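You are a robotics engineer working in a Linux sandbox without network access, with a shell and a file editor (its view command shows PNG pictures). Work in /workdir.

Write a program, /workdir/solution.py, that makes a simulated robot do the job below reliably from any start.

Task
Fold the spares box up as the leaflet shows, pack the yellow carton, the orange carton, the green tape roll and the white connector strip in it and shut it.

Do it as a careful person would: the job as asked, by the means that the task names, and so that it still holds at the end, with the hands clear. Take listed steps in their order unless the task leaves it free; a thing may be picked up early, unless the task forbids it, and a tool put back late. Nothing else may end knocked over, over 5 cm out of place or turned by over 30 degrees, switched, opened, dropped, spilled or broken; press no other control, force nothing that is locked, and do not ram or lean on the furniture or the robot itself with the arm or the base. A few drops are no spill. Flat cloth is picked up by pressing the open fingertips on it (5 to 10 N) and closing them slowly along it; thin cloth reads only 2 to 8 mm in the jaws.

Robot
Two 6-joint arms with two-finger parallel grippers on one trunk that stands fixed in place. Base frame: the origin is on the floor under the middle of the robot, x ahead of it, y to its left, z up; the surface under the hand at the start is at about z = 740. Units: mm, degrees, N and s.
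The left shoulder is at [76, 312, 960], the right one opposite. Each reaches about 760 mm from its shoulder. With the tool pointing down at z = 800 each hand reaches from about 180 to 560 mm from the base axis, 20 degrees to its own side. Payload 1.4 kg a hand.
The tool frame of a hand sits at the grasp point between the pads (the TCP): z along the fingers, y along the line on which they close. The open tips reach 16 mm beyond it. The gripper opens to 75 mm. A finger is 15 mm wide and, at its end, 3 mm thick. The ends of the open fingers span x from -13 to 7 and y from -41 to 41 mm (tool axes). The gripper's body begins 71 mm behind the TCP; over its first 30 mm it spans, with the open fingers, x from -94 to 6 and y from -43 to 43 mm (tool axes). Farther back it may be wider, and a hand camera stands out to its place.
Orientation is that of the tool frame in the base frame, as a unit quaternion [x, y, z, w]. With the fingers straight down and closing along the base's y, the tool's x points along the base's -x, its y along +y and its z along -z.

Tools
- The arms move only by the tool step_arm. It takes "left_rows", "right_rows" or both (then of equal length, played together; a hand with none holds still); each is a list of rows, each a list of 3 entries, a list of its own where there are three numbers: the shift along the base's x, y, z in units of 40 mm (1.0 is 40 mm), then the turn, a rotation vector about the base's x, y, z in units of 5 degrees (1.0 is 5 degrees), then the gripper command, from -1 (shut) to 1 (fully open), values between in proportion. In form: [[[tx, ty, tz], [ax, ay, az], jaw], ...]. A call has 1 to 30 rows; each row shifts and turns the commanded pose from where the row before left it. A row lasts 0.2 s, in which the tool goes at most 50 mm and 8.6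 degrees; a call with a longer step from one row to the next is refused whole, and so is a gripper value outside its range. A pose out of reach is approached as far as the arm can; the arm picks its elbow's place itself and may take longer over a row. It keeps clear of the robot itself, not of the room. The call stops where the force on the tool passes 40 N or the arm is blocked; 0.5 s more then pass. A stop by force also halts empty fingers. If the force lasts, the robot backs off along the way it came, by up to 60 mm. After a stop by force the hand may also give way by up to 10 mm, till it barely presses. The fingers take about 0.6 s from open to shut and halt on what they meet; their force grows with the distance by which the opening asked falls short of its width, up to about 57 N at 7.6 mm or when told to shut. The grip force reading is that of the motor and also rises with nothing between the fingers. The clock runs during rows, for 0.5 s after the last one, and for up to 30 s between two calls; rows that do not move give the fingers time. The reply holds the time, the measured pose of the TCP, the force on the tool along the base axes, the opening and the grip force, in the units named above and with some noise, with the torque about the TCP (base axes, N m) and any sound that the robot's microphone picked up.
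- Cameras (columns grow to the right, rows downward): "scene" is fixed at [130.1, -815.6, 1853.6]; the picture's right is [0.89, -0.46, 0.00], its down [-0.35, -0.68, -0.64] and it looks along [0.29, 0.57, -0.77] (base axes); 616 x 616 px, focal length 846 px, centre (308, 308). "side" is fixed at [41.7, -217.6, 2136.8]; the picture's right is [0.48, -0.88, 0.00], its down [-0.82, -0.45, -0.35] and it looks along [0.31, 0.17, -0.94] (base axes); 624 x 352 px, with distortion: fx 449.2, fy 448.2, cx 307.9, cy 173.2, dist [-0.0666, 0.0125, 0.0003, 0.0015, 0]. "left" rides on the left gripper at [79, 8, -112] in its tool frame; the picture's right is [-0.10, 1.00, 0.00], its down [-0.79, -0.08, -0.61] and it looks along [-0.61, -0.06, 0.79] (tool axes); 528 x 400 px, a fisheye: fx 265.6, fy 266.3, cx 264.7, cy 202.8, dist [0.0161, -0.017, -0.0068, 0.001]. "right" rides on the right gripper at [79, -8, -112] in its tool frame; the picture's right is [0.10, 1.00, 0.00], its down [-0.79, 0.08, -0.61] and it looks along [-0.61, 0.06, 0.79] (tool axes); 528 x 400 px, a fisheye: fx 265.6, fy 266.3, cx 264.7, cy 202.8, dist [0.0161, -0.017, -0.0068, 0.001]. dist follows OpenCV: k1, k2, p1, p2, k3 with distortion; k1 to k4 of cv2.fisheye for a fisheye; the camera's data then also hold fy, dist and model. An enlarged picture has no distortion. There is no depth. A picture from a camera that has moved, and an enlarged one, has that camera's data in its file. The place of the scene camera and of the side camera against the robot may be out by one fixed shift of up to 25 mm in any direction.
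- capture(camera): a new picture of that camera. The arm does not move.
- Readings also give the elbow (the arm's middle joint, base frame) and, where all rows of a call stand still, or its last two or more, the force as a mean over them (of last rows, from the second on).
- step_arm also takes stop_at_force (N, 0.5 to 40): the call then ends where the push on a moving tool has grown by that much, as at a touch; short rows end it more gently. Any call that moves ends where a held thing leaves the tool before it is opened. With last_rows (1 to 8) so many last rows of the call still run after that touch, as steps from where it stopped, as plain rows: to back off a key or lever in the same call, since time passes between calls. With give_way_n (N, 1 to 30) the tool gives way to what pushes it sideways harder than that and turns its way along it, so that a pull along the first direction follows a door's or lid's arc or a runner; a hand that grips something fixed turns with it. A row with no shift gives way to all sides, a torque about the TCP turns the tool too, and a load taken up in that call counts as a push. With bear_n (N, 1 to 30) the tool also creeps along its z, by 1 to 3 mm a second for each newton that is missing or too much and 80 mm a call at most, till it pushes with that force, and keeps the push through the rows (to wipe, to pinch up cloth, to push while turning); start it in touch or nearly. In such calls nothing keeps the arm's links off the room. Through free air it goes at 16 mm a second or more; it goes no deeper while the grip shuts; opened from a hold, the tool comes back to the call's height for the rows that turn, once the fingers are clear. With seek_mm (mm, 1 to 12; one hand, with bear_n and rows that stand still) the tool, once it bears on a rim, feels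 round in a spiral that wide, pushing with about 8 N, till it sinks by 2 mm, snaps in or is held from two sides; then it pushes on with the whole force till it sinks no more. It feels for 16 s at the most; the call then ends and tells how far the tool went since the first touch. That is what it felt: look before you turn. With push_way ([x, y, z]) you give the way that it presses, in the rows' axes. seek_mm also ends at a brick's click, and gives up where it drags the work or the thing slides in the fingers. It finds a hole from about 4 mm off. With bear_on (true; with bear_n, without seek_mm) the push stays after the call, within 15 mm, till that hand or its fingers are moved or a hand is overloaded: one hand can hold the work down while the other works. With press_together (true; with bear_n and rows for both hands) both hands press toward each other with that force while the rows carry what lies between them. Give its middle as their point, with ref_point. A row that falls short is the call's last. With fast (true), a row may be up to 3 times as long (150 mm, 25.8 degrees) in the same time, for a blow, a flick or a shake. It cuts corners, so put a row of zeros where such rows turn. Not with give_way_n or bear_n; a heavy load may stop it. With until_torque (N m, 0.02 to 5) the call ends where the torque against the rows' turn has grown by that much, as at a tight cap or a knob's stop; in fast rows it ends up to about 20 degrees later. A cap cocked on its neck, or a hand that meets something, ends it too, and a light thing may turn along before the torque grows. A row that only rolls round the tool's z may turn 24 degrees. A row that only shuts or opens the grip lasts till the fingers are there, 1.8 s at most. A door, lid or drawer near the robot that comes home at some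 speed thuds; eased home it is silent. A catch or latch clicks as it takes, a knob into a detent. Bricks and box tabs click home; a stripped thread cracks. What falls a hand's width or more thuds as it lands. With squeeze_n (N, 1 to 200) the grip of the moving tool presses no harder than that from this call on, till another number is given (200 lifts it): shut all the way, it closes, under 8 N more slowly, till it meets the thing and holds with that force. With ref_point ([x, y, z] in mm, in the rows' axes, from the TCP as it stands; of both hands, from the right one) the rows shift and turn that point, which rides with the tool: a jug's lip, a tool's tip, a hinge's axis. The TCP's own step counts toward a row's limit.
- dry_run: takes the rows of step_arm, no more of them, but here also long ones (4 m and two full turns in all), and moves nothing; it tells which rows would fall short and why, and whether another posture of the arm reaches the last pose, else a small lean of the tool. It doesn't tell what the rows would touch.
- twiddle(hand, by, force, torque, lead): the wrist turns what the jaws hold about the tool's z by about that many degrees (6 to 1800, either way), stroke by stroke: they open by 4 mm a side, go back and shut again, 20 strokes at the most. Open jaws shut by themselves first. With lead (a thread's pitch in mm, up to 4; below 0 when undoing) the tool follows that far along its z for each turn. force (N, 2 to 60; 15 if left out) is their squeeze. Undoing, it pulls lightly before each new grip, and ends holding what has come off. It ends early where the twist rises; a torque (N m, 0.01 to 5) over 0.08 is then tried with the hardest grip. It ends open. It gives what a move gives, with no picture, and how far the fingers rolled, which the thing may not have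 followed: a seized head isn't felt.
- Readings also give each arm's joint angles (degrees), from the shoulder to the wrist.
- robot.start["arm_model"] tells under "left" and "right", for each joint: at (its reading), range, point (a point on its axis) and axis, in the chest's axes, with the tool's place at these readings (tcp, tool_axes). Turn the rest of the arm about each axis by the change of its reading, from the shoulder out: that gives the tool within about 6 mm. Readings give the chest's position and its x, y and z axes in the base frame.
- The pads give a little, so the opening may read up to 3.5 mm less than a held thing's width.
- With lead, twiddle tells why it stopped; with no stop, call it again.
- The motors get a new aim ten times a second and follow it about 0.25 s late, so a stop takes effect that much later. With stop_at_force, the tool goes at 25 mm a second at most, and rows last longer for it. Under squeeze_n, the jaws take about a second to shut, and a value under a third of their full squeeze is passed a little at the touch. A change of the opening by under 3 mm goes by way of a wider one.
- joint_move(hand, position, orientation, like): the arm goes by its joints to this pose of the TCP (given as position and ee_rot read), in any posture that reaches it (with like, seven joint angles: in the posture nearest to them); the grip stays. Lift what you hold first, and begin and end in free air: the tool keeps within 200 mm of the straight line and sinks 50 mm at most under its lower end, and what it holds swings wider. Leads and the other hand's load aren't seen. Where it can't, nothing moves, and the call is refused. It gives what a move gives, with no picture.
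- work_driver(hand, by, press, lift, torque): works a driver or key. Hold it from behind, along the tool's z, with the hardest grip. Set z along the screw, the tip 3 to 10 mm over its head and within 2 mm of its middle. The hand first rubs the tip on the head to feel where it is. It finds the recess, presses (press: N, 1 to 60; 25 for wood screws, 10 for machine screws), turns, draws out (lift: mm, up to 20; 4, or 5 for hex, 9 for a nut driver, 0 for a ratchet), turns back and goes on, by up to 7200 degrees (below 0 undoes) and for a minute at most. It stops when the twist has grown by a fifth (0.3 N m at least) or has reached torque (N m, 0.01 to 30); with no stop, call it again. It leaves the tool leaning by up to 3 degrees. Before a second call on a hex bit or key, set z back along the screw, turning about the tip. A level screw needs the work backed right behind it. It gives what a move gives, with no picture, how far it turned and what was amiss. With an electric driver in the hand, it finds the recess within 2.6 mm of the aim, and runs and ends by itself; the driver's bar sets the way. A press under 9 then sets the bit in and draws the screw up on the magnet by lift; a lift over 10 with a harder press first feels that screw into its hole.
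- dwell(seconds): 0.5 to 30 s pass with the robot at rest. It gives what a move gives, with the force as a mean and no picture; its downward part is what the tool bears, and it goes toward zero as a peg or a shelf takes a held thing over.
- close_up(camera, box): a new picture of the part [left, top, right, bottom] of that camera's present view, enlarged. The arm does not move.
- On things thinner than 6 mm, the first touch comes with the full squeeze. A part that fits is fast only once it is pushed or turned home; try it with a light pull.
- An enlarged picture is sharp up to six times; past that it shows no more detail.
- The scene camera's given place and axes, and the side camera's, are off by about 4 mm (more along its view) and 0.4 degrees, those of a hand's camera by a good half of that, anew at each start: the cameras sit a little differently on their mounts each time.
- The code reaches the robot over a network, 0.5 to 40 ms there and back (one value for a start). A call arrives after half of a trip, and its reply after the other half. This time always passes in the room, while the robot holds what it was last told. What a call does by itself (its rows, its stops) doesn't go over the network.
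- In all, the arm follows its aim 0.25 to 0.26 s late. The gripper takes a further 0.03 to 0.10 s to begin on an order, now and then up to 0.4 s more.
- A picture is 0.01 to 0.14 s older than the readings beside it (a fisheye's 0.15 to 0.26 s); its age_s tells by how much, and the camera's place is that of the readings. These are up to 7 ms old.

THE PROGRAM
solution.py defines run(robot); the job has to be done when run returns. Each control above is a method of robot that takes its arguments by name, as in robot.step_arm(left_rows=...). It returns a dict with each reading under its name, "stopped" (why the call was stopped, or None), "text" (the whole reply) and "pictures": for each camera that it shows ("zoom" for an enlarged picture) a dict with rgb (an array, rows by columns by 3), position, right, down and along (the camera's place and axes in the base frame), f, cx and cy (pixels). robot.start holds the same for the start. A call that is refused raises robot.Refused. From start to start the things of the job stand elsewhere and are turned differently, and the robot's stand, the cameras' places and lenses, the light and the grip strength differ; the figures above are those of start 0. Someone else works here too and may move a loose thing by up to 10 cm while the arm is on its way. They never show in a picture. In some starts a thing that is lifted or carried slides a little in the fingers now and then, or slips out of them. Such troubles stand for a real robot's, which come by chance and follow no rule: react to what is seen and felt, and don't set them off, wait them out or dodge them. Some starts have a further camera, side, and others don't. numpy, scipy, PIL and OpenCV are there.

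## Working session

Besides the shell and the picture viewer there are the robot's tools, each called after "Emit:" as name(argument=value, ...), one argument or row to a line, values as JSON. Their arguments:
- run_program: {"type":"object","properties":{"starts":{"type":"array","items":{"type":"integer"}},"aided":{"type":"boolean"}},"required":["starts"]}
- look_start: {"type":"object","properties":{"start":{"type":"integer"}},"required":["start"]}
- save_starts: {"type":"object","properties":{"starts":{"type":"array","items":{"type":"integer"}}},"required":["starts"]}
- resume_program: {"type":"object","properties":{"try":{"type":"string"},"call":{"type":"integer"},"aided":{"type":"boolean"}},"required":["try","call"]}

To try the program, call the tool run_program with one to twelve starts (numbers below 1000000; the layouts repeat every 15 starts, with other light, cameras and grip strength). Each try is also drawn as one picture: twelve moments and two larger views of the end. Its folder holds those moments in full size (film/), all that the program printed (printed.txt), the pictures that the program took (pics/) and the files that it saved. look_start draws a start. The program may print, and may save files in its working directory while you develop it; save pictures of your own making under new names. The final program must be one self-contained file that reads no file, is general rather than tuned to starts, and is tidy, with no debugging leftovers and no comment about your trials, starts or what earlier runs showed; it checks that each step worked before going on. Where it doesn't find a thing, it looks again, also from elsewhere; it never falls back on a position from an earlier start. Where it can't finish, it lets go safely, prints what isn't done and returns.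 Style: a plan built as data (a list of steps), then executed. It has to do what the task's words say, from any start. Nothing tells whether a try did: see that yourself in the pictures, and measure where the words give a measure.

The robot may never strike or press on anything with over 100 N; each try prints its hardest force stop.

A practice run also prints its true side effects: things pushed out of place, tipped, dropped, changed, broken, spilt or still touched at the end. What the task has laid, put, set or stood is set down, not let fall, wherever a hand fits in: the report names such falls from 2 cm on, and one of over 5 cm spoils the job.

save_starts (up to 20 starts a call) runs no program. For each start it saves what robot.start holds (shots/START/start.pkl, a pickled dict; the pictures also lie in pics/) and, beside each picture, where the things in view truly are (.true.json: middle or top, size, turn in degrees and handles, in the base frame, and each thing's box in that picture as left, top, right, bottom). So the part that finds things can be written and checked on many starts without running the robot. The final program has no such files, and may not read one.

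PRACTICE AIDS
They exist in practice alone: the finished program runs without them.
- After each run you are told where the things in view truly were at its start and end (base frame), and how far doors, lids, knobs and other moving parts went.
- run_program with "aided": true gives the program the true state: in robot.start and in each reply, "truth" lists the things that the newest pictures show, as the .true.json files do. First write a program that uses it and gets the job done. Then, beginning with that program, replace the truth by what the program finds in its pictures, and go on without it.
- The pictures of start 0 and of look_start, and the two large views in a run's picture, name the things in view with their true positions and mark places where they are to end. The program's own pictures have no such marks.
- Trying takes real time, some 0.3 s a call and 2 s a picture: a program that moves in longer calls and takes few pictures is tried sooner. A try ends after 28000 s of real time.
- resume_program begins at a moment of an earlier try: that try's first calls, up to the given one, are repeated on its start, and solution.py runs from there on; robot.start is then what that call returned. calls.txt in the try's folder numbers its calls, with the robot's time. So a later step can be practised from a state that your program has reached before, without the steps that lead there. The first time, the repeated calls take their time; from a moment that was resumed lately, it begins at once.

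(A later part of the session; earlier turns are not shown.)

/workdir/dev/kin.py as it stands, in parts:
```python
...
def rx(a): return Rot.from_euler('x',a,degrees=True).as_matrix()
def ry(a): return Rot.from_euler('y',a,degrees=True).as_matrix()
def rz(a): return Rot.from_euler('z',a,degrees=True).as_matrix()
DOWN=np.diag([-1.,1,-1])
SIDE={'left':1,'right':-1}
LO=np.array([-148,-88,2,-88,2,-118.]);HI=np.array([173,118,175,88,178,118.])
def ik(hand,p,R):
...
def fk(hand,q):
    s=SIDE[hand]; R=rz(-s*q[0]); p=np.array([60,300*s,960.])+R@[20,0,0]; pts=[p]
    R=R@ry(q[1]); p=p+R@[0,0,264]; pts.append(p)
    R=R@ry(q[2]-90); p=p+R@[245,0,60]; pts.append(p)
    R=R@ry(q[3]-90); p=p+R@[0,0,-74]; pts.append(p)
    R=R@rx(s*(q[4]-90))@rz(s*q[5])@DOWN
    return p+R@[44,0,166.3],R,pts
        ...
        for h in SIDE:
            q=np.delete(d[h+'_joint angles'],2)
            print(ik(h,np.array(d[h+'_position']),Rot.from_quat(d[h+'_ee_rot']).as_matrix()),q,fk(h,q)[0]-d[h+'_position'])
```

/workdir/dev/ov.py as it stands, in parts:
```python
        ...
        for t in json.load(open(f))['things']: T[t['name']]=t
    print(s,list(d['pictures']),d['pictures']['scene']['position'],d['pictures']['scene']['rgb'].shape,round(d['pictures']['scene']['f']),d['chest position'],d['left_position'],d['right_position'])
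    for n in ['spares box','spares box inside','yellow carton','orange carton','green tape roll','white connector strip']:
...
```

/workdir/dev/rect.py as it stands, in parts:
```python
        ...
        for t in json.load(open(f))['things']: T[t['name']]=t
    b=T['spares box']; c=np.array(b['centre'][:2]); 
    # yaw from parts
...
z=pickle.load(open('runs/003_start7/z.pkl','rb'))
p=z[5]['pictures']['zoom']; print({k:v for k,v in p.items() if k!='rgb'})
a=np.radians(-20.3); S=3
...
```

View /workdir/dev/a.png

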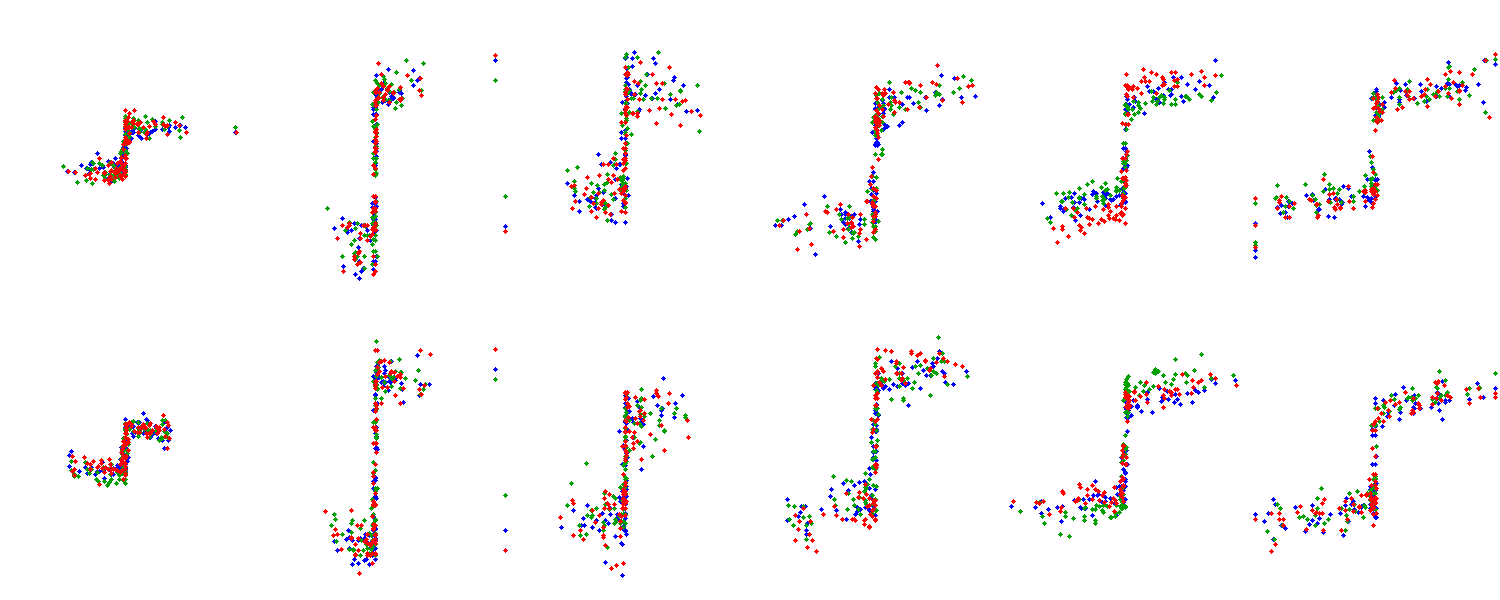

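```bash
cd /workdir; sed -i '/^if __name__/,$d' dev/kin.py; cat > dev/mot.py <<'E'
import pickle,cv2
from kin import *
np.set_printoptions(precision=1,suppress=True,linewidth=200)
FRIC=np.array([.40,1.5,.95,1.1,1.05,1.0])
TIP=np.array([0,0,16.])
def rotvec(R): return Rot.from_matrix(R).as_rotvec(degrees=True)
def turn(v): return Rot.from_rotvec(v,degrees=True).as_matrix()
class Arm:
    def __init__(s,name,r):
        s.name=name; s.read(r); s.sync(); s.jaw=1. if s.gap>70 else s.gap/37.5-1
        if s.gap<1: s.jaw=-1.
    def read(s,r):
        h=s.name
        s.q=np.delete(np.array(r[h+'_joint angles']),2)
        s.R=fk(h,s.q)[1]; s.tcp=np.array(r[h+'_position']); s.q=ik(h,s.tcp,s.R)[0]
        s.tip=s.tcp+s.R@TIP; s.gap=r[h+'_finger_gap']; s.force=np.array(r[h+'_force'])
    def sync(s):
        s.qd=s.q.copy(); s.qc=s.q.copy(); s.way=np.zeros(6); s.extra=np.zeros(6); s.goal=(s.tip.copy(),s.R.copy())
class Rig:
    def __init__(s,robot,resume=None):
        s.robot=robot; s.log=[]; s.n=0; s.states={}
        s.arm={h:Arm(h,robot.start) for h in SIDE} if not resume else None
        if resume:
            st=pickle.load(open(f'/workdir/runs/{resume[0]}/states.pkl','rb')); s.n=resume[1]
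            s.states={k:v for k,v in st.items() if k<=s.n}; s.arm=pickle.loads(st[s.n])
        s.truth={}; s.note(robot.start)
    def note(s,r):
        s.fresh={t['name'].replace('spares box ',''):t for t in r.get('truth',[])}; s.truth.update(s.fresh)
    def call(s,name,**k):
        r=getattr(s.robot,name)(**k); s.n+=1; s.note(r)
        if 'left_position' in r:
            for a in s.arm.values(): a.read(r)
            x=[l for l in r['text'].split('\n') if not l.startswith(('left_','right_','chest','time')) and 'joints allow' not in l]
            if x or r['stopped']: print('   !!',s.n,r['stopped'],x)
        s.states[s.n]=pickle.dumps(s.arm)
        return r
    def done(s):
        pickle.dump(s.states,open('states.pkl','wb')); pickle.dump(s.log,open('log.pkl','wb'))
    def pic(s,cam,box=None,tag=None):
        r=s.call('close_up',camera=cam,box=[int(b) for b in box]) if box is not None else s.call('capture',camera=cam)
        p=r['pictures']['zoom' if box is not None else cam]; p['cam']=cam
        q=dict(p); q['rgb']=cv2.imencode('.jpg',p['rgb'][...,::-1],[1,95])[1]
        s.log.append(dict(n=s.n,tag=tag,pic=q,truth=s.fresh,arm={h:dict(a.__dict__) for h,a in s.arm.items()}))
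        if tag: cv2.imwrite(f'v{s.n:04d}_{tag}.jpg',p['rgb'][...,::-1])
        return p
    def send(s,seq,jaws,**k):
        rows={h:[] for h in seq}; last={h:s.arm[h].qc for h in seq}; qs=[]
        for i in range(len(next(iter(seq.values())))):
            m=1
            for h in seq:
                (p0,R0,_),(p1,R1,_)=fk(h,last[h]),fk(h,seq[h][i])
                m=max(m,int(np.ceil(max(np.linalg.norm(p1-p0)/47,np.linalg.norm(rotvec(R1@R0.T))/8))))
            for j in range(m):
                qs.append({})
                for h in seq:
                    a,b=(last[h]+(seq[h][i]-last[h])*t/m for t in (j,j+1))
                    (p0,R0,_),(p1,R1,_)=fk(h,a),fk(h,b); qs[-1][h]=b
                    rows[h].append([((p1-p0)/40).tolist(),(rotvec(R1@R0.T)/5).tolist(),float(jaws[h][i])])
            last={h:seq[h][i] for h in seq}
        for i in range(0,len(qs),30):
            for h in seq: s.arm[h].qc=qs[min(i+30,len(qs))-1][h]
            r=s.call('step_arm',**{h+'_rows':rows[h][i:i+30] for h in seq},**k)
            if r['stopped']:
                for h in seq: s.arm[h].sync()
                break
        return r
    def move(s,speed=120,spin=30,settle=0,free=True,**paths):
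        """paths: hand=[(tip,R,gap),...]"""
        n=len(next(iter(paths.values()))); seq={h:[] for h in paths}; jaws={h:[] for h in paths}
        for h in paths:
            if free: s.arm[h].qd=s.arm[h].q.copy(); s.arm[h].extra=np.zeros(6)
        for i in range(n):
            m=max(max(np.linalg.norm(w[i][0]-s.arm[h].goal[0])/speed,np.linalg.norm(rotvec(w[i][1]@s.arm[h].goal[1].T))/spin) for h,w in paths.items())
            m=max(1,int(np.ceil(m/.2)))
            for h,w in paths.items():
                a=s.arm[h]; (p0,R0),(p1,R1)=a.goal,w[i][:2]; v=rotvec(R1@R0.T)
                j0=a.jaw; j1=j0 if len(w[i])<3 or w[i][2] is None else w[i][2]/37.5-1
                for t in np.arange(1,m+1)/m:
                    R=turn(v*t)@R0; q,room=ik(h,p0+(p1-p0)*t-R@TIP,R)
                    if room<1 or (q<LO+1.5).any() or (q>HI-1.5).any(): raise ValueError(f'reach {h} {p1} {q} {room}')
                    d=q-a.qd; mv=np.abs(d)>.12
                    a.way=np.where(mv,np.sign(d),a.way); a.qd=np.where(mv,q,a.qd)
                    seq[h].append(q+a.way*FRIC+a.extra); jaws[h].append(j0+(j1-j0)*t)
                a.goal=(np.array(p1,float),R1); a.jaw=j1
        r=s.send(seq,jaws)
        if settle: s.settle(list(paths),settle)
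        return r
    def settle(s,hands,tol=1.,n=4):
        for _ in range(n):
            seq={}
            for h in hands:
                a=s.arm[h]
                if np.linalg.norm(a.tip-a.goal[0])<tol: continue
                q=ik(h,a.goal[0]-a.goal[1]@TIP,a.goal[1])[0]; e=q-a.q
                mv=np.abs(e)>[.08,.08,.1,.15,.2,.5]; same=np.sign(e)==a.way
                a.extra=np.where(mv,np.where(same,a.extra+e,-.15*np.sign(e)*FRIC),a.extra); a.way=np.where(mv,np.sign(e),a.way)
                seq[h]=[q+a.way*FRIC+a.extra]
            if not seq: break
            s.send(seq,{h:[s.arm[h].jaw] for h in seq})
    def show(s,t,h):
        a=s.arm[h]; print(s.n,t,h,'tip',a.tip,'err',a.tip-a.goal[0],'rot',rotvec(a.R@a.goal[1].T),'F',a.force,'gap',a.gap)
    def angles(s,t=''):
        b=s.fresh.get('spares box',{})
        print(s.n,t,b.get('centre'),b.get('yaw'),b.get('tilt'),' '.join(''.join(w[0] for w in n.split())+'=%d'%v['now'] for n,v in sorted(s.fresh.items()) if 'now' in v))
def project(p,P):
    d=np.asarray(P,float)-p['position']; x,y,z=d@p['right'],d@p['down'],d@p['along']
    if p.get('model')=='fisheye':
        r=np.hypot(x,y)+1e-9; t=np.arctan2(r,z); k=p['dist']; t2=t*t
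        g=t*(1+t2*(k[0]+t2*(k[1]+t2*(k[2]+t2*k[3]))))/r; x,y=x*g,y*g
    else:
        x,y=x/z,y/z
        if p.get('model')=='radial':
            k=p['dist']; r2=x*x+y*y; g=1+k[0]*r2+k[1]*r2*r2; x,y=x*g,y*g
    return np.stack([x*p['f']+p['cx'],y*p.get('fy',p['f'])+p['cy']],-1)
def zbox(p,P,rad):
    c=project(p,P); H,W=p['rgb'].shape[:2]; r=rad*p['f']/((np.asarray(P)-p['position'])@p['along']); r=min(r,H/2); rw=r*W/H
    c=np.clip(c,[rw,r],[W-rw,H-r]); return [c[0]-rw,c[1]-r,c[0]+rw,c[1]+r]
E
cat > dev/sheet.py <<'E'
import sys,glob,cv2,numpy as np,os
# sheet.py [run] [pattern] [cols] [size]
run=sys.argv[1] if len(sys.argv)>1 and sys.argv[1]!='-' else os.path.basename(sorted(glob.glob('/workdir/runs/*'))[-1])
pat=sys.argv[2] if len(sys.argv)>2 else '*'; cols=int(sys.argv[3]) if len(sys.argv)>3 else 4; S=int(sys.argv[4]) if len(sys.argv)>4 else 400
fs=sorted(set(sum([glob.glob(f'/workdir/runs/{run}/v{p}.jpg') for p in pat.split(',')],[]))); ims=[cv2.imread(f) for f in fs]
H=max(int(S*i.shape[0]/i.shape[1]) for i in ims); cols=min(cols,len(fs))
W=np.zeros(((len(fs)+cols-1)//cols*H,cols*S,3),'u1')
for k,(f,i) in enumerate(zip(fs,ims)):
    i=cv2.resize(i,(S,int(S*i.shape[0]/i.shape[1])),interpolation=cv2.INTER_AREA); i=(255*(i/255.)**.75).astype('u1')
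    cv2.putText(i,(f.split('/')[-2].split('start')[-1]+':' if '*' in run else '')+os.path.basename(f)[1:-4],(3,14),0,.45,(0,255,255),1); W[k//cols*H:k//cols*H+i.shape[0],k%cols*S:k%cols*S+S]=i
cv2.imwrite('/workdir/dev/a.png',W); print(len(fs),W.shape)
E
cat > solution.py <<'E'
import sys
sys.path.insert(0,'/workdir/dev')
from mot import *
def run(robot):
    g=Rig(robot); sc=robot.start['pictures']['scene']
    P=np.array([400,-330,900.])
    g.move(right=[(P,DOWN,75)],settle=1); g.show('a','right')
    d=P-sc['position']; d/=np.linalg.norm(d); print(d)
    R0=rx(-45)@DOWN
    for roll,gap in ((0,75),(90,75),(90,0),(-90,0),(-90,40),(-45,40)):
        R=R0@rz(roll)
        if roll==-90 and gap==0: g.move(right=[(P,R0,gap)])
        g.move(right=[(P,R,gap)]*3,settle=1); g.show('a','right')
        g.pic('scene',zbox(sc,P-R[:,2]*45-R[:,0]*20,65),'f')
        if gap==75 or roll==-45: g.pic('scene',zbox(sc,P-R[:,2]*120-R[:,0]*20,160),'g')
    g.done()
E
```

```text
(no output)
```

Emit:
run_program(
  starts=[3],
  aided=true,
)

```text
start 3: the program ran to its end; ended at 36 s after 37 calls; force stops 0; side effects: none; picture: runs/006_start3/film.png
truly, at the start (base frame, mm): spares box middle [499.0, -97.0, 741.0], turned 148.0 degrees; yellow carton middle [412.0, 240.0, 749.0], turned 50.0 degrees; spares box inside top [499.0, -98.0, 743.0], turned 148.0 degrees; orange carton middle [530.0, 209.0, 749.0], turned 5.0 degrees; green tape roll middle [404.0, 168.0, 749.0], turned -93.0 degrees; white connector strip middle [597.0, 140.0, 748.0], turned 124.0 degrees; spares box right back ear middle [350.0, -128.0, 741.0], turned to 0.0 degrees (shut 90.0, open 0.0); spares box right side middle [405.0, -39.0, 741.0], turned to 0.0 degrees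 (shut 90.0, open 0.0); spares box right lid wing middle [304.0, -222.0, 741.0], turned to 0.0 degrees (shut 90.0, open 0.0); spares box right front ear middle [462.0, 53.0, 741.0], turned to -0.0 degrees (shut 90.0, open 0.0); spares box back wall middle [444.0, -187.0, 741.0], turned to -0.0 degrees (shut 90.0, open 0.0); spares box lid middle [391.0, -272.0, 741.0], turned to 0.0 degrees (shut 90.0, open 0.0); new burr middle [400.0, 405.0, 755.0], turned -90.0 degrees; spares box front wall middle [555.0, -6.0, 741.0], turned to -0.0 degrees (shut 90.0, open 0.0); spares box wall top middle [569.0, 17.0, 741.0], turned to -0.0 degrees (shut 90.0, open 0.0); spares box inner wall middle [583.0, 40.0, 741.0], turned to 0.0 degrees (shut 90.0, open 0.0)
truly, at the end (base frame, mm): spares box middle [499.0, -97.0, 741.0], turned 148.0 degrees; yellow carton middle [412.0, 240.0, 749.0], turned 50.0 degrees; spares box inside top [499.0, -98.0, 743.0], turned 148.0 degrees; orange carton middle [530.0, 209.0, 749.0], turned 5.0 degrees; green tape roll middle [404.0, 168.0, 749.0], turned -93.0 degrees; white connector strip middle [597.0, 140.0, 748.0], turned 124.0 degrees; spares box lid middle [391.0, -272.0, 741.0], turned to 0.0 degrees (shut 90.0, open 0.0); spares box lid flap middle [341.0, -354.0, 741.0], turned to 0.0 degrees (shut 90.0, open 0.0); spares box left lid wing middle [475.0, -327.0, 741.0], turned to 0.0 degrees (shut 90.0, open 0.0); spares box right lid wing middle [304.0, -222.0, 741.0], turned to 0.0 degrees (shut 90.0, open 0.0); spares box back wall middle [444.0, -187.0, 741.0], turned to -0.0 degrees (shut 90.0, open 0.0); spares box left back ear middle [538.0, -244.0, 741.0], turned to 0.0 degrees (shut 90.0, open 0.0); spares box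 right back ear middle [350.0, -128.0, 741.0], turned to 0.0 degrees (shut 90.0, open 0.0); spares box right front ear middle [462.0, 53.0, 741.0], turned to -0.0 degrees (shut 90.0, open 0.0); spares box right side middle [405.0, -39.0, 741.0], turned to 0.0 degrees (shut 90.0, open 0.0); spares box left side middle [594.0, -155.0, 741.0], turned to 0.0 degrees (shut 90.0, open 0.0)
truly, parts that move: spares box right back ear turns from 90 (shut) to 0 (open) degrees: 0 at the start, 0 to 0 on the way, 0 at the end; spares box right side turns from 90 (shut) to 0 (open) degrees: 0 at the start, 0 to 0 on the way, 0 at the end; spares box right lid wing turns from 90 (shut) to 0 (open) degrees: 0 at the start, 0 to 0 on the way, 0 at the end; spares box right front ear turns from 90 (shut) to 0 (open) degrees: -0 at the start, -0 to -0 on the way, -0 at the end; spares box back wall turns from 90 (shut) to 0 (open) degrees: -0 at the start, -0 to -0 on the way, -0 at the end; spares box lid turns from 90 (shut) to 0 (open) degrees: 0 at the start, 0 to 0 on the way, 0 at the end; spares box front wall turns from 90 (shut) to 0 (open) degrees: -0 at the start, -0 to -0 on the way, -0 at the end; spares box wall top turns from 90 (shut) to 0 (open) degrees: -0 at the start, -0 to -0 on the way, -0 at the end
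5 a right tip [ 399.3 -328.8  899.7] err [-0.7  1.2 -0.3] rot [-0.1  0.2  0. ] F [-0.3  0.  -3. ] gap 75.1
[-0.1  0.7 -0.7]
10 a right tip [ 398.8 -330.3  899.5] err [-1.2 -0.3 -0.5] rot [-0.3  0.3  0.1] F [ 0.4 -0.1 -3.3] gap 75.1
13 a right tip [ 400.  -330.3  900. ] err [-0.  -0.3  0. ] rot [-0.3  0.1  0.5] F [7.4 2.8 0.2] gap 75.1
20 a right tip [ 400.3 -329.1  898.8] err [ 0.3  0.9 -1.2] rot [0.2 0.1 0.1] F [ 0.2  1.2 -4.3] gap 0.0
26 a right tip [ 400.7 -330.5  900.2] err [ 0.7 -0.5  0.2] rot [-0.  -0.1 -0. ] F [-0.3  0.6 -3.5] gap 0.0
31 a right tip [ 400.3 -330.1  900.7] err [ 0.3 -0.1  0.7] rot [-0.1 -0.2 -0.1] F [ 6.5  3.1 -1.3] gap 40.1
35 a right tip [ 400.  -330.9  899.7] err [-0.  -0.9 -0.3] rot [-0.2 -0.1 -0.3] F [-0.8 -0.5 -3.4] gap 40.1
```

```bash
cd /workdir; cat > dev/g.py <<'E'
import sys,glob; sys.path.insert(0,'dev')
from mot import *
L=pickle.load(open(sorted(glob.glob('runs/*'))[-1]+'/log.pkl','rb'))
def ortho(l,ax,off,ur,zr,S):
    p=l['pic'];a=l['arm']['right'];im=cv2.imdecode(p['rgb'],1)
    u,z=np.meshgrid(np.arange(ur[0]*S,ur[1]*S)/S,np.arange(zr[0]*S,zr[1]*S)/S)
    Q=np.stack([u,u*0+off,z] if ax==0 else [u*0+off,u,z],-1)@a['R'].T+a['tcp']
    x=project(p,Q).astype('f4'); o=cv2.remap(im,x[...,0],x[...,1],cv2.INTER_CUBIC); o=(255*(o/255.)**.5).astype('u1')
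    st=10 if S>3 else 50
    for uu in range(-200,200,st):
        for zz in range(-300,100,st): cv2.circle(o,(int((uu-ur[0])*S),int((zz-zr[0])*S)),2 if uu==0==zz else 1,(0,0,255),-1)
    return o
A=np.hstack([ortho(L[0],0,-38,(-100,25),(-90,35),4),ortho(L[2],1,0,(-62,63),(-90,35),4),ortho(L[4],1,0,(-62,63),(-90,35),4)])
B=np.hstack([ortho(L[1],0,0,(-170,142.5),(-270,42.5),1.6),ortho(L[3],1,-44,(-156,156.5),(-270,42.5),1.6),cv2.resize((255*(cv2.imdecode(L[7]['pic']['rgb'],1)/255.)**.5).astype('u1'),(500,500))])
cv2.imwrite('dev/a.png',np.vstack([A,B[:,:1500]]))
E
python3 dev/g.py
```

```text
(no output)
```

View /workdir/dev/a.png

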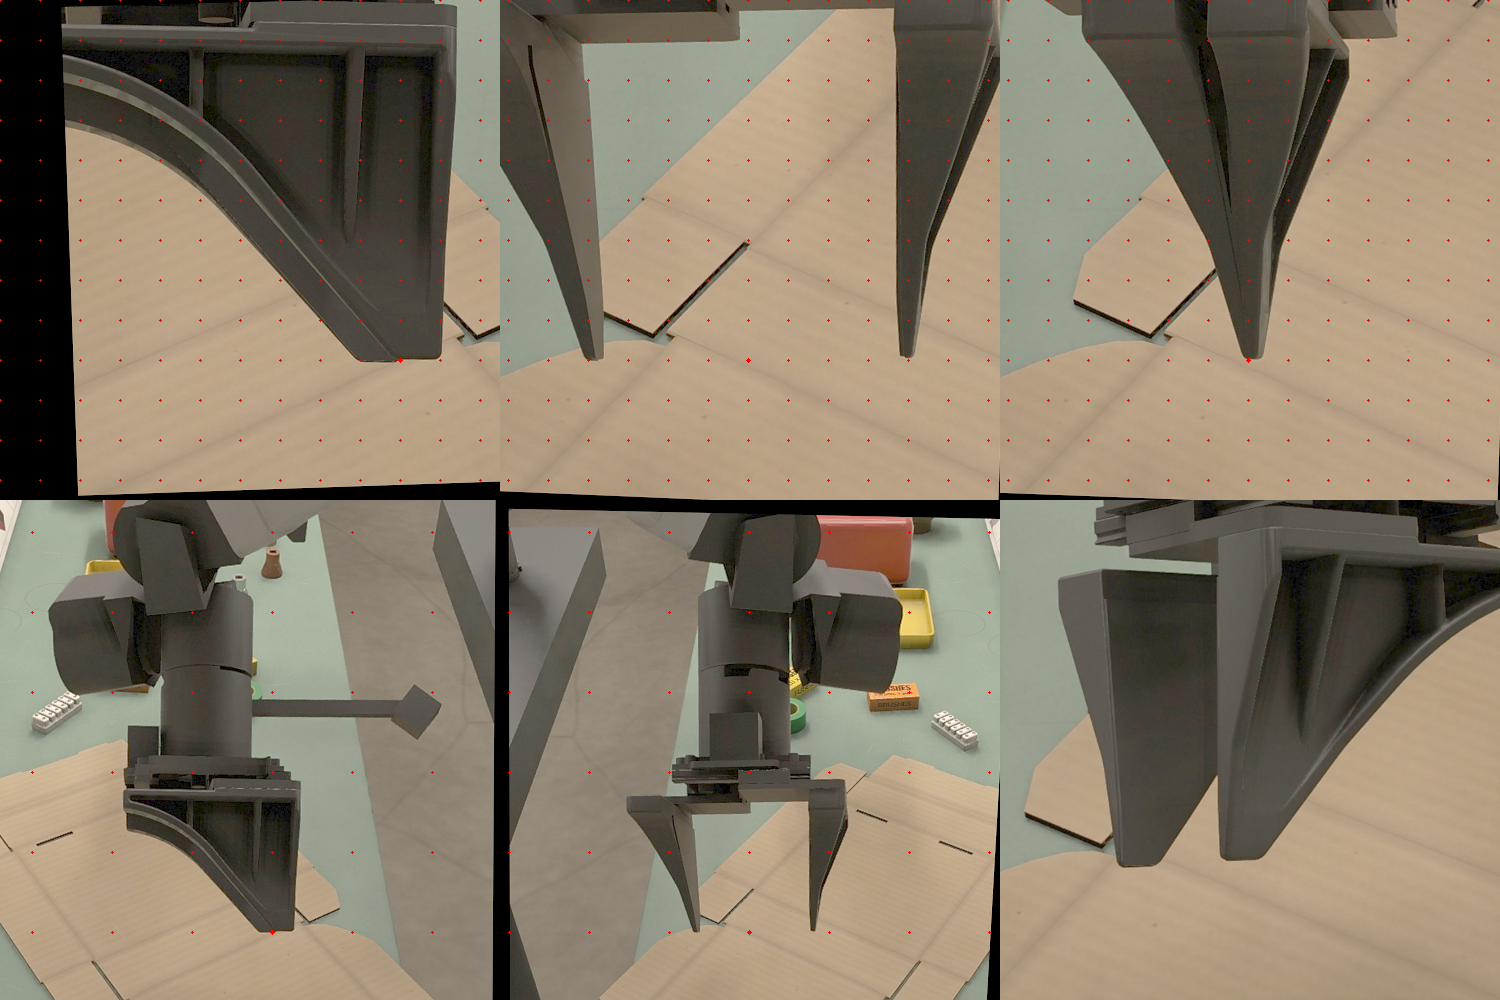

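```bash
cd /workdir; cat >> dev/kin.py <<'E'
def jac(h,q):
    p,R,_=fk(h,q);J=[]
    for i in range(6):
        d=np.zeros(6);d[i]=0.01
        p2,R2,_=fk(h,q+d);J.append(np.r_[(p2-p)/1000,Rot.from_matrix(R2@R.T).as_rotvec()]/np.radians(.01))
    return np.array(J).T
E
cat > dev/id2.py <<'E'
import sys,pickle,numpy as np
sys.path.insert(0,'dev')
from kin import *
np.set_printoptions(precision=2,suppress=True,linewidth=200)
for s in (13,12):
  log=pickle.load(open(f'runs/005_start{s}/log.pkl','rb'))
  for h in SIDE:
    A=[];b=[]
    for l in log:
        q=np.delete(l[2][h+'_joint angles'],2); M=-np.linalg.inv(jac(h,q).T)
        A.append(np.c_[M*np.radians(l[0][h]-q),M]); b.append(np.r_[l[2][h+'_force'],l[2][h+'_torque']])
    A=np.array(A);b=np.array(b)
    for sl in (slice(0,3),slice(3,6)):
        a=A[:,sl].reshape(-1,12);y=b[:,sl].ravel();x=np.linalg.lstsq(a,y,rcond=1e-5)[0]
        print(s,h,x[:6],np.std(a@x-y).round(3),np.std(y).round(3))
E
python3 dev/id2.py
```

```text
13 left [43.12 40.82 36.03  3.08 21.77  3.98] 1.263 3.735
13 left [ 0.92  0.32 -0.25  3.9   4.97  4.11] 0.036 0.093
13 right [40.74 39.52 31.94  1.34 -4.98  3.66] 1.35 4.028
13 right [ 1.51 -0.18 -0.03  3.34  5.07  3.93] 0.036 0.093
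12 left [41.65 40.68 35.63  1.64 32.57  2.83] 1.167 3.48
12 left [ 0.56  0.35 -0.32  3.9   4.84  3.82] 0.038 0.09
12 right [38.8  39.82 32.75  3.16 11.22  3.77] 1.474 3.661
12 right [0.55 0.   0.09 3.42 5.17 4.26] 0.037 0.106
```

```bash
cd /workdir; cat >> dev/mot.py <<'E'
KP=np.array([80,80,80,10,10,10.])
def tool(z,x):
    z=np.array(z,float); z/=np.linalg.norm(z); x=np.array(x,float); x=x-z*(x@z); x/=np.linalg.norm(x)
    return np.stack([x,np.cross(z,x),z],1)
def push(g,h,F,n=3):
    a=g.arm[h]; q=ik(h,a.goal[0]-a.goal[1]@TIP,a.goal[1])[0]
    e=np.degrees(jac(h,q).T@np.r_[F,np.cross(a.goal[1]@TIP/1000,F)]/KP); a.extra=e
    q1=q+a.way*FRIC+e
    g.send({h:[a.qc+(q1-a.qc)*t/n for t in range(1,n+1)]},{h:[a.jaw]*n})
class Frame:
    def __init__(s,g):
        b=g.truth['spares box']; s.c=np.array([*b['centre'][:2],740.]); s.R=rz(b['yaw'])
    def __call__(s,u,v,w): return s.c+s.R@[u,v,w]
    def inv(s,p): return s.R.T@(p-s.c)
E
cat > solution.py <<'E'
import sys
sys.path.insert(0,'/workdir/dev')
from mot import *
def run(robot):
  g=Rig(robot); sc=robot.start['pictures']['scene']; B=Frame(g)
  try:
    RL=rz(-35)@ry(-20)@DOWN
    g.move(left=[(np.array([350,250,930.]),RL,0)],speed=200)
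    g.move(left=[(B(-20,-60,100),RL,0),(B(-20,-60,20),RL,0)],settle=1); g.show('a','left'); g.pic('left')
    for w in (12,8,4,0,-4,-8):
        g.move(left=[(B(-20,-60,w),RL,0)],free=False); g.show('d','left')
    for f in (4,8): push(g,'left',[0,0,-f]); g.show('p','left'); print(g.arm['left'].qc-g.arm['left'].q)
    g.pic('left',tag='l')
    # right: tool y along -u or +u
    t=20; R0=B.R@tool([0,0,-1],[0,1,0]); print('y axis in box',B.R.T@R0[:,1])
    sy=np.sign((B.R.T@R0[:,1])[0])
    def P(u,w,t,gap=40):
        R=B.R@ry(t)@B.R.T@R0
        return (B(u,45,w)-R[:,1]*sy*gap/2,R,gap)
    g.move(right=[P(150,150,t),P(150,20,t)],settle=1); g.show('a','right'); g.pic('right',tag='r')
    for w in (12,8,4,0,-4,-8):
        g.move(right=[P(150,w,t)],free=False); g.show('d','right')
    zb=zbox(sc,B(100,20,20),110)
    g.pic('right',tag='r'); g.pic('scene',zb,'s'); g.angles()
  finally: g.done()
E
```

```text
(no output)
```

Emit:
run_program(
  starts=[13],
  aided=true,
)

```text
start 13: the program ran to its end; ended at 25 s after 30 calls; force stops 0; side effects: none; picture: runs/007_start13/film.png
truly, at the start (base frame, mm): spares box middle [417.0, -60.0, 741.0], turned -160.0 degrees; yellow carton middle [424.0, 275.0, 749.0], turned 62.0 degrees; spares box inside top [417.0, -62.0, 743.0], turned -160.0 degrees; orange carton middle [338.0, 176.0, 749.0], turned 48.0 degrees; green tape roll middle [539.0, 280.0, 749.0], turned -80.0 degrees; white connector strip middle [645.0, 115.0, 748.0], turned 134.0 degrees; rusty burr middle [355.0, 525.0, 755.0], turned -90.0 degrees; brass thumb nut middle [355.0, 615.0, 747.0], turned -90.0 degrees; ring burr middle [355.0, 690.0, 752.0], turned -90.0 degrees; spares box right side middle [313.0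, -98.0, 741.0], turned to 0.0 degrees (shut 90.0, open 0.0); spares box right front ear middle [276.0, 3.0, 741.0], turned to -0.0 degrees (shut 90.0, open 0.0); new burr middle [400.0, 455.0, 755.0], turned -90.0 degrees; coffee grinder middle [495.0, 615.0, 808.0], turned -90.0 degrees; spares box front wall middle [380.0, 39.0, 741.0], turned to -0.0 degrees (shut 90.0, open 0.0); spares box right back ear middle [349.0, -197.0, 741.0], turned to 0.0 degrees (shut 90.0, open 0.0); spares box wall top middle [371.0, 65.0, 741.0], turned to -0.0 degrees (shut 90.0, open 0.0)
truly, at the end (base frame, mm): spares box middle [417.0, -60.0, 741.0], turned -160.0 degrees; yellow carton middle [424.0, 275.0, 749.0], turned 62.0 degrees; spares box inside top [417.0, -62.0, 743.0], turned -160.0 degrees; orange carton middle [338.0, 176.0, 749.0], turned 48.0 degrees; green tape roll middle [539.0, 280.0, 749.0], turned -80.0 degrees; white connector strip middle [645.0, 115.0, 748.0], turned 134.0 degrees; spares box front wall middle [380.0, 39.0, 741.0], turned to -0.0 degrees (shut 90.0, open 0.0); spares box wall top middle [371.0, 65.0, 741.0], turned to -0.0 degrees (shut 90.0, open 0.0); spares box inner wall middle [361.0, 90.0, 741.0], turned to 0.0 degrees (shut 90.0, open 0.0); spares box left front ear middle [483.0, 79.0, 741.0], turned to -0.0 degrees (shut 90.0, open 0.0); spares box left side middle [520.0, -22.0, 741.0], turned to 0.0 degrees (shut 90.0, open 0.0); spares box right front ear middle [276.0, 3.0, 741.0], turned to -0.0 degrees (shut 90.0, open 0.0); spares box right side middle [313.0, -98.0, 741.0], turned to 0.0 degrees (shut 90.0, open 0.0); spares box back wall middle [453.0, -160.0, 741.0], turned to -0.0 degrees (shut 90.0, open 0.0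); spares box left back ear middle [556.0, -121.0, 741.0], turned to 0.0 degrees (shut 90.0, open 0.0); spares box right back ear middle [349.0, -197.0, 741.0], turned to 0.0 degrees (shut 90.0, open 0.0)
truly, parts that move: spares box right side turns from 90 (shut) to 0 (open) degrees: 0 at the start, 0 to 0 on the way, 0 at the end; spares box right front ear turns from 90 (shut) to 0 (open) degrees: -0 at the start, -0 to -0 on the way, -0 at the end; spares box front wall turns from 90 (shut) to 0 (open) degrees: -0 at the start, -0 to -0 on the way, -0 at the end; spares box right back ear turns from 90 (shut) to 0 (open) degrees: 0 at the start, 0 to 0 on the way, 0 at the end; spares box wall top turns from 90 (shut) to 0 (open) degrees: -0 at the start, -0 to -0 on the way, -0 at the end; spares box inner wall turns from 90 (shut) to 0 (open) degrees: 0 at the start, 0 to 0 on the way, 0 at the end; spares box left front ear turns from 90 (shut) to 0 (open) degrees: -0 at the start, -0 to -0 on the way, -0 at the end; spares box back wall turns from 90 (shut) to 0 (open) degrees: -0 at the start, -0 to -0 on the way, -0 at the end
.5 -2.8  1.5] gap 0.0
11 d left tip [393.9  34.7 807.5] err [-21.3  31.4  67.5] rot [1.5 1.7 0.2] F [ 5.4 -2.9  0.7] gap 0.0
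12 d left tip [391.4  37.  802.6] err [-23.9  33.8  66.6] rot [1.7 1.9 0.2] F [ 4.1 -2.4 -0.2] gap 0.0
13 d left tip [389.2  39.1 798.3] err [-26.1  35.9  66.3] rot [1.7 2.  0.3] F [ 5.2 -3.5 -0.1] gap 0.0
   !! 14 None ['left hand out of reach, approached as far as the arm can: row 2 (row 2: the arm would meet the other arm; short by 44.0 mm and 1.0 degrees)']
14 p left tip [422.8  13.9 847.5] err [  7.5  10.6 115.5] rot [-0.5 -0.8  0.2] F [-5.9  4.8 -0.4] gap 0.0
[  2.   15.4   8.6 -18.6   1.4   2.4]
15 p left tip [414.1  21.9 842. ] err [ -1.2  18.7 110. ] rot [1.2 1.2 0.3] F [-0.9  0.8  2.7] gap 0.0
[  2.1  16.5   8.8 -19.5   1.3   2.4]
y axis in box [ 1. -0.  0.]
   !! 17 None ['right hand out of reach, approached as far as the arm can: row 2 (row 2: the arm would meet the other arm; short by 4.0 mm and 4.0 degrees)']
   !! 18 None ['right hand out of reach, approached as far as the arm can: row 1 (row 1: the arm would meet the other arm; short by 8.0 mm and 7.0 degrees)']
   !! 19 None ['right hand out of reach, approached as far as the arm can: row 5 (row 5: joint 4 at its end (1 is at the shoulder); short by 16.0 mm and 6.0 degrees)']
   !! 20 None ['right hand out of reach, approached as far as the arm can: row 1 (row 1: joint 4 at its end (1 is at the shoulder); short by 24.0 mm and 7.0 degrees)']
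   !! 21 None ['right hand out of reach, approached as far as the arm can: row 1 (row 1: joint 4 at its end (1 is at the shoulder); short by 29.0 mm and 7.0 degrees)']
21 a right tip [ 223.6  -95.3 1010.9] err [-85.5  51.8 244.1] rot [  9.   -4.7 -73.3] F [ 1.3 -0.3 -3.7] gap 39.6
23 d right tip [ 230.5  -98.1 1011.2] err [-78.6  49.1 252.4] rot [  8.7  -4.7 -72.8] F [-3.3 -7.7 -4.7] gap 39.6
24 d right tip [ 238.4  -94.9 1006.9] err [-70.7  52.3 252.1] rot [  8.4  -4.7 -72.5] F [-4.5 -6.9 -4.6] gap 39.6
25 d right tip [ 246.1  -91.1 1003.1] err [-63.   56.1 252.3] rot [  8.4  -4.7 -72.5] F [-4.  -5.5 -4. ] gap 39.6
26 d right tip [254.2 -87.1 998.2] err [-54.9  60.1 251.4] rot [  8.3  -4.7 -72.6] F [-4.8 -6.2 -4.1] gap 39.6
27 d right tip [262.  -83.4 994.4] err [-47.1  63.8 251.6] rot [  8.5  -4.7 -72.5] F [-4.8 -6.8 -3.8] gap 39.6
28 d right tip [267.9 -80.1 990. ] err [-41.2  67.1 251.2] rot [  8.5  -4.7 -72.4] F [-5.6 -5.8 -4. ] gap 39.6
30  [417.0, -60.0, 741.0] -160.0 0 bw=0 fw=0 iw=0 lbe=0 lfe=0 ls=0 rbe=0 rfe=0 rs=0 wt=0
```

```bash
cd /workdir; cat > dev/p <<'E'
#!/bin/bash
cd /workdir; d=$(ls -d runs/* | tail -1); echo $d; cat $d/printed.txt | cut -c1-${1:-200}
E
chmod +x dev/p; dev/p | head -16; python3 dev/sheet.py
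```

```text
runs/007_start13
   !! 2 None ['left hand out of reach, approached as far as the arm can: row 12 (row 12: the arm would meet the other arm; short by 24.0 mm and 0.0 degrees)']
   !! 3 None ['left hand out of reach, approached as far as the arm can: row 1 (row 1: the arm would meet the other arm; short by 24.0 mm and 0.0 degrees)']
   !! 4 None ['left hand out of reach, approached as far as the arm can: row 1 (row 1: the arm would meet the other arm; short by 36.0 mm and 0.0 degrees)']
   !! 5 None ['left hand out of reach, approached as far as the arm can: row 1 (row 1: the arm would meet the other arm; short by 37.0 mm and 0.0 degrees)']
   !! 6 None ['left hand out of reach, approached as far as the arm can: row 1 (row 1: the arm would meet the other arm; short by 35.0 mm and 0.0 degrees)']
6 a left tip [408.7  23.4 832.3] err [-6.6 20.1 72.3] rot [0.4 0.3 0.1] F [2.4 0.2 3. ] gap 0.0
8 d left tip [402.1  28.2 822.4] err [-13.2  25.   70.4] rot [1.  1.2 0.2] F [ 2.6 -2.2  3. ] gap 0.0
9 d left tip [400.   30.  817.2] err [-15.3  26.7  69.2] rot [1.1 1.2 0.2] F [ 3.4 -1.2  1.7] gap 0.0
10 d left tip [396.5  32.4 811.9] err [-18.8  29.2  67.9] rot [1.4 1.6 0.2] F [ 3.5 -2.8  1.5] gap 0.0
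11 d left tip [393.9  34.7 807.5] err [-21.3  31.4  67.5] rot [1.5 1.7 0.2] F [ 5.4 -2.9  0.7] gap 0.0
12 d left tip [391.4  37.  802.6] err [-23.9  33.8  66.6] rot [1.7 1.9 0.2] F [ 4.1 -2.4 -0.2] gap 0.0
13 d left tip [389.2  39.1 798.3] err [-26.1  35.9  66.3] rot [1.7 2.  0.3] F [ 5.2 -3.5 -0.1] gap 0.0
   !! 14 None ['left hand out of reach, approached as far as the arm can: row 2 (row 2: the arm would meet the other arm; short by 44.0 mm and 1.0 degrees)']
14 p left tip [422.8  13.9 847.5] err [  7.5  10.6 115.5] rot [-0.5 -0.8  0.2] F [-5.9  4.8 -0.4] gap 0.0
[  2.   15.4   8.6 -18.6   1.4   2.4]
4 (400, 1600, 3)
```

View /workdir/dev/a.png

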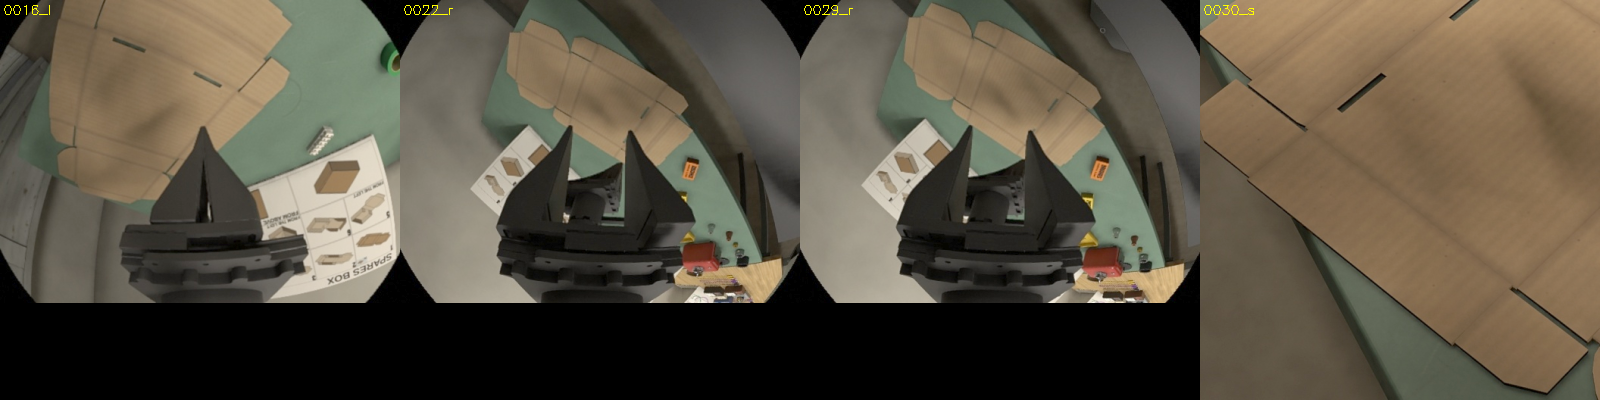

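```bash
cd /workdir; cat > dev/col.py <<'E'
from kin import *
from scipy.spatial import cKDTree
def boxpts(lo,hi,d=12):
    ax=[np.linspace(a,b,max(2,int((b-a)/d)+1)) for a,b in zip(lo,hi)]
    P=np.stack(np.meshgrid(*ax),-1).reshape(-1,3); return P[((P==lo)|(P==hi)).any(1)]
def cyl(a,b,r,d=14):
    a,b=np.array(a,float),np.array(b,float); z=(b-a)/np.linalg.norm(b-a); x=np.cross(z,[.3,.5,.8]); x/=np.linalg.norm(x); y=np.cross(z,x)
    t=np.linspace(0,2*np.pi,13)[:-1]; ring=r*(np.outer(np.cos(t),x)+np.outer(np.sin(t),y))
    return (np.linspace(a,b,int(np.linalg.norm(b-a)/d)+2)[:,None]+ring).reshape(-1,3)
def finger(d=5):
    P=[]
    for s in np.arange(0,81,d):
        x0=np.interp(s,[0,40,55,68,76,80],[-9,-42,-57,-75,-90,-94]); th=np.interp(s,[0,30,80],[3,7.5,22])
        for x in np.linspace(x0,6+s/40,int((7-x0)/d)+2): P+=[[x,0,16-s],[x,th,16-s]]
    return np.array(P)
FING=finger()
BODY=np.r_[boxpts([-94,-43,-92],[6,43,-68]),cyl([-44,0,-92],[-44,0,-200],29),cyl([-15,0,-124],[75,0,-124],6),boxpts([73,-18,-140],[103,18,-106])]
WR=np.r_[boxpts([30,-30,-35],[100,30,38]),cyl([0,-35,74],[0,35,74],33),boxpts([-10,-35,20],[60,35,74])]
def cloud(h,q,gap,parts=False):
    p,R,pts=fk(h,q); s=SIDE[h]; R4=rz(-s*q[0])@ry(q[1]+q[2]+q[3]-180)
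    f=FING+[0,gap/2,0]
    L=[np.r_[f,f*[1,-1,1]]@R.T+p,BODY@R.T+p,WR@R4.T+pts[3],cyl(pts[1],pts[2],35,20),cyl(pts[0],pts[1],40,25)]
    return L if parts else np.concatenate(L)
def clear(ql,gl,qr,gr): return cKDTree(cloud('left',ql,gl)).query(cloud('right',qr,gr))[0].min()
E
cat > solution.py <<'E'
import sys
sys.path.insert(0,'/workdir/dev')
from mot import *
from col import *
def run(robot):
  g=Rig(robot); rng=np.random.default_rng(1); out=[]
  try:
    g.move(right=[(np.array([400,-260,880.]),rz(20)@DOWN,0)],speed=200)
    for PL,RL in (([430,0,860.],rz(-35)@ry(-20)@DOWN),([430,0,860.],rx(-20)@DOWN),([430,0,860.],rz(-90)@ry(-30)@DOWN)):
      g.move(left=[(np.array(PL),RL,0)],speed=200,settle=1)
      a=g.arm['right']; p0,R0,_=fk('right',a.qc); k=0
      while k<60:
        p=PL+rng.uniform(-1,1,3)*[100,80,30]+[0,-100,15]; R=rx(rng.uniform(-10,45))@ry(rng.uniform(-30,20))@rz(rng.uniform(-60,120))@DOWN
        q,room=ik('right',p,R)
        if room<5 or (q<LO+3).any() or (q>HI-3).any(): continue
        c=clear(g.arm['left'].q,0,q,0)
        if not 3<c<60 or clear(g.arm['left'].q,0,q*.85+a.qc*.15,0)<c: continue
        r=robot.dry_run(right_rows=[[((p-p0)/40).tolist(),(rotvec(R@R0.T)/5).tolist(),-1]]); k+=1
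        D=np.array([[cKDTree(A).query(B)[0].min() for B in cloud('right',q,0,1)] for A in cloud('left',g.arm['left'].q,0,1)])
        out.append((round(c),'%d%d'%np.unravel_index(D.argmin(),D.shape),'other arm' in r['text'],r['text'],q,g.arm['left'].q))
    out.sort(key=lambda o:o[0]); print(' '.join(f"{o[0]}:{o[1]}{'X' if o[2] else ''}" for o in out)); print(out[0][3],out[-1][3])
    pickle.dump(out,open('col.pkl','wb'))
  finally: g.done()
E
```

```text
(no output)
```

Emit:
run_program(
  starts=[9],
  aided=true,
)

```text
start 9: the program ran to its end; ended at 25 s after 196 calls; force stops 0; side effects: none; picture: runs/008_start9/film.png
truly, at the start (base frame, mm): spares box middle [418.0, -276.0, 741.0], turned -22.0 degrees; yellow carton middle [521.0, 165.0, 749.0], turned -141.0 degrees; spares box inside top [418.0, -274.0, 743.0], turned -22.0 degrees; orange carton middle [353.0, 222.0, 749.0], turned -65.0 degrees; green tape roll middle [304.0, -20.0, 749.0], turned 19.0 degrees; white connector strip middle [407.0, 74.0, 748.0], turned -154.0 degrees; coffee grinder middle [445.0, 465.0, 808.0], turned -90.0 degrees; brass thumb nut middle [305.0, 465.0, 747.0], turned -90.0 degrees; ring burr middle [305.0, 540.0, 752.0], turned -90.0 degrees; rusty burr middle [305.0, 375.0, 755.0], turned -90.0 degrees; hopper lid middle [420.0, 625.0, 754.0], turned -90.0 degrees; new burr middle [350.0, 305.0, 755.0], turned -90.0 degrees; spares box left back ear middle [354.0, -137.0, 741.0], turned to 0.0 degrees (shut 90.0, open 0.0); spares box left side middle [315.0, -235.0, 741.0], turned to 0.0 degrees (shut 90.0, open 0.0); bean hopper middle [545.0, 615.0, 775.0], turned -90.0 degrees; scrap tray middle [490.0, 300.0, 751.0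], turned -90.0 degrees
truly, at the end (base frame, mm): spares box middle [418.0, -276.0, 741.0], turned -22.0 degrees; yellow carton middle [521.0, 165.0, 749.0], turned -141.0 degrees; spares box inside top [418.0, -274.0, 743.0], turned -22.0 degrees; orange carton middle [353.0, 222.0, 749.0], turned -65.0 degrees; green tape roll middle [304.0, -20.0, 749.0], turned 19.0 degrees; white connector strip middle [407.0, 74.0, 748.0], turned -154.0 degrees; spares box left lid wing middle [402.0, -44.0, 741.0], turned to 0.0 degrees (shut 90.0, open 0.0); spares box lid flap middle [529.0, 5.0, 741.0], turned to 0.0 degrees (shut 90.0, open 0.0); spares box left side middle [315.0, -235.0, 741.0], turned to 0.0 degrees (shut 90.0, open 0.0); spares box lid middle [494.0, -84.0, 741.0], turned to 0.0 degrees (shut 90.0, open 0.0); spares box back wall middle [457.0, -177.0, 741.0], turned to -0.0 degrees (shut 90.0, open 0.0); spares box front wall middle [379.0, -374.0, 741.0], turned to -0.0 degrees (shut 90.0, open 0.0); spares box left back ear middle [354.0, -137.0, 741.0], turned to 0.0 degrees (shut 90.0, open 0.0); spares box right side middle [521.0, -316.0, 741.0], turned to 0.0 degrees (shut 90.0, open 0.0); spares box wall top middle [369.0, -400.0, 741.0], turned to -0.0 degrees (shut 90.0, open 0.0); spares box left front ear middle [276.0, -335.0, 741.0], turned to -0.0 degrees (shut 90.0, open 0.0)
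truly, parts that move: spares box left back ear turns from 90 (shut) to 0 (open) degrees: 0 at the start, 0 to 0 on the way, 0 at the end; spares box left side turns from 90 (shut) to 0 (open) degrees: 0 at the start, 0 to 0 on the way, 0 at the end; spares box back wall turns from 90 (shut) to 0 (open) degrees: -0 at the start, -0 to -0 on the way, -0 at the end; spares box front wall turns from 90 (shut) to 0 (open) degrees: -0 at the start, -0 to -0 on the way, -0 at the end; spares box right side turns from 90 (shut) to 0 (open) degrees: 0 at the start, 0 to 0 on the way, 0 at the end; spares box left front ear turns from 90 (shut) to 0 (open) degrees: -0 at the start, -0 to -0 on the way, -0 at the end; spares box wall top turns from 90 (shut) to 0 (open) degrees: -0 at the start, -0 to -0 on the way, -0 at the end; spares box left lid wing turns from 90 (shut) to 0 (open) degrees: 0 at the start, 0 to 0 on the way, 0 at the end
3:11 3:22 3:11 3:11 3:10 3:11 3:22 3:01 3:22 3:01 3:01 3:11 3:11 4:11 4:11 4:22 4:22 4:10 4:12 5:22 5:22 5:10 6:22 6:11 6:12 6:10 6:12 6:11 6:11 6:12 6:11 7:11 7:11 7:11 7:10 7:22 7:01 8:21 8:22 8:11 8:22 8:11 8:11 8:11 8:22 8:22 8:11 8:01 9:11 9:10 9:11 10:11 10:22 11:11 11:10 11:11 11:11 12:11 13:22 13:10 14:11 14:11 14:11 14:11 15:01 16:11 17:11 17:22 18:12 18:01 19:11 19:22 20:11 20:10 20:00 21:11 21:11 21:10 21:11 21:11 21:10 23:01 23:11 23:11 24:11 24:10 24:11 25:11 25:22 26:22 26:11 26:11 26:11 26:12 27:11 27:01 27:11 27:12 28:11 28:11 28:11 28:20 29:11 29:11 29:12 30:11 30:10 30:01 31:11 31:22 31:11 31:11 31:12 31:22 31:01 31:01 31:11 31:22 32:11 32:11 32:11 33:12 33:10 33:22 33:10 34:01 36:10 36:22 37:10 37:11 37:11 37:11 38:11 38:10 39:11 39:01 39:00 39:01 40:11 40:11 41:11 41:11 42:10 42:12 42:01 43:11 43:22 43:11 43:01 44:11 44:11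 44:01 45:11 45:11 46:11 46:01 47:11 47:01 47:11 47:11 48:01 49:11 49:11 50:01 50:01 51:11 51:11 51:11 51:11 52:12 52:11 52:11 53:11 54:21 54:11 55:11 57:10 58:11 59:11 59:11
every row is in reach every row is in reach
```

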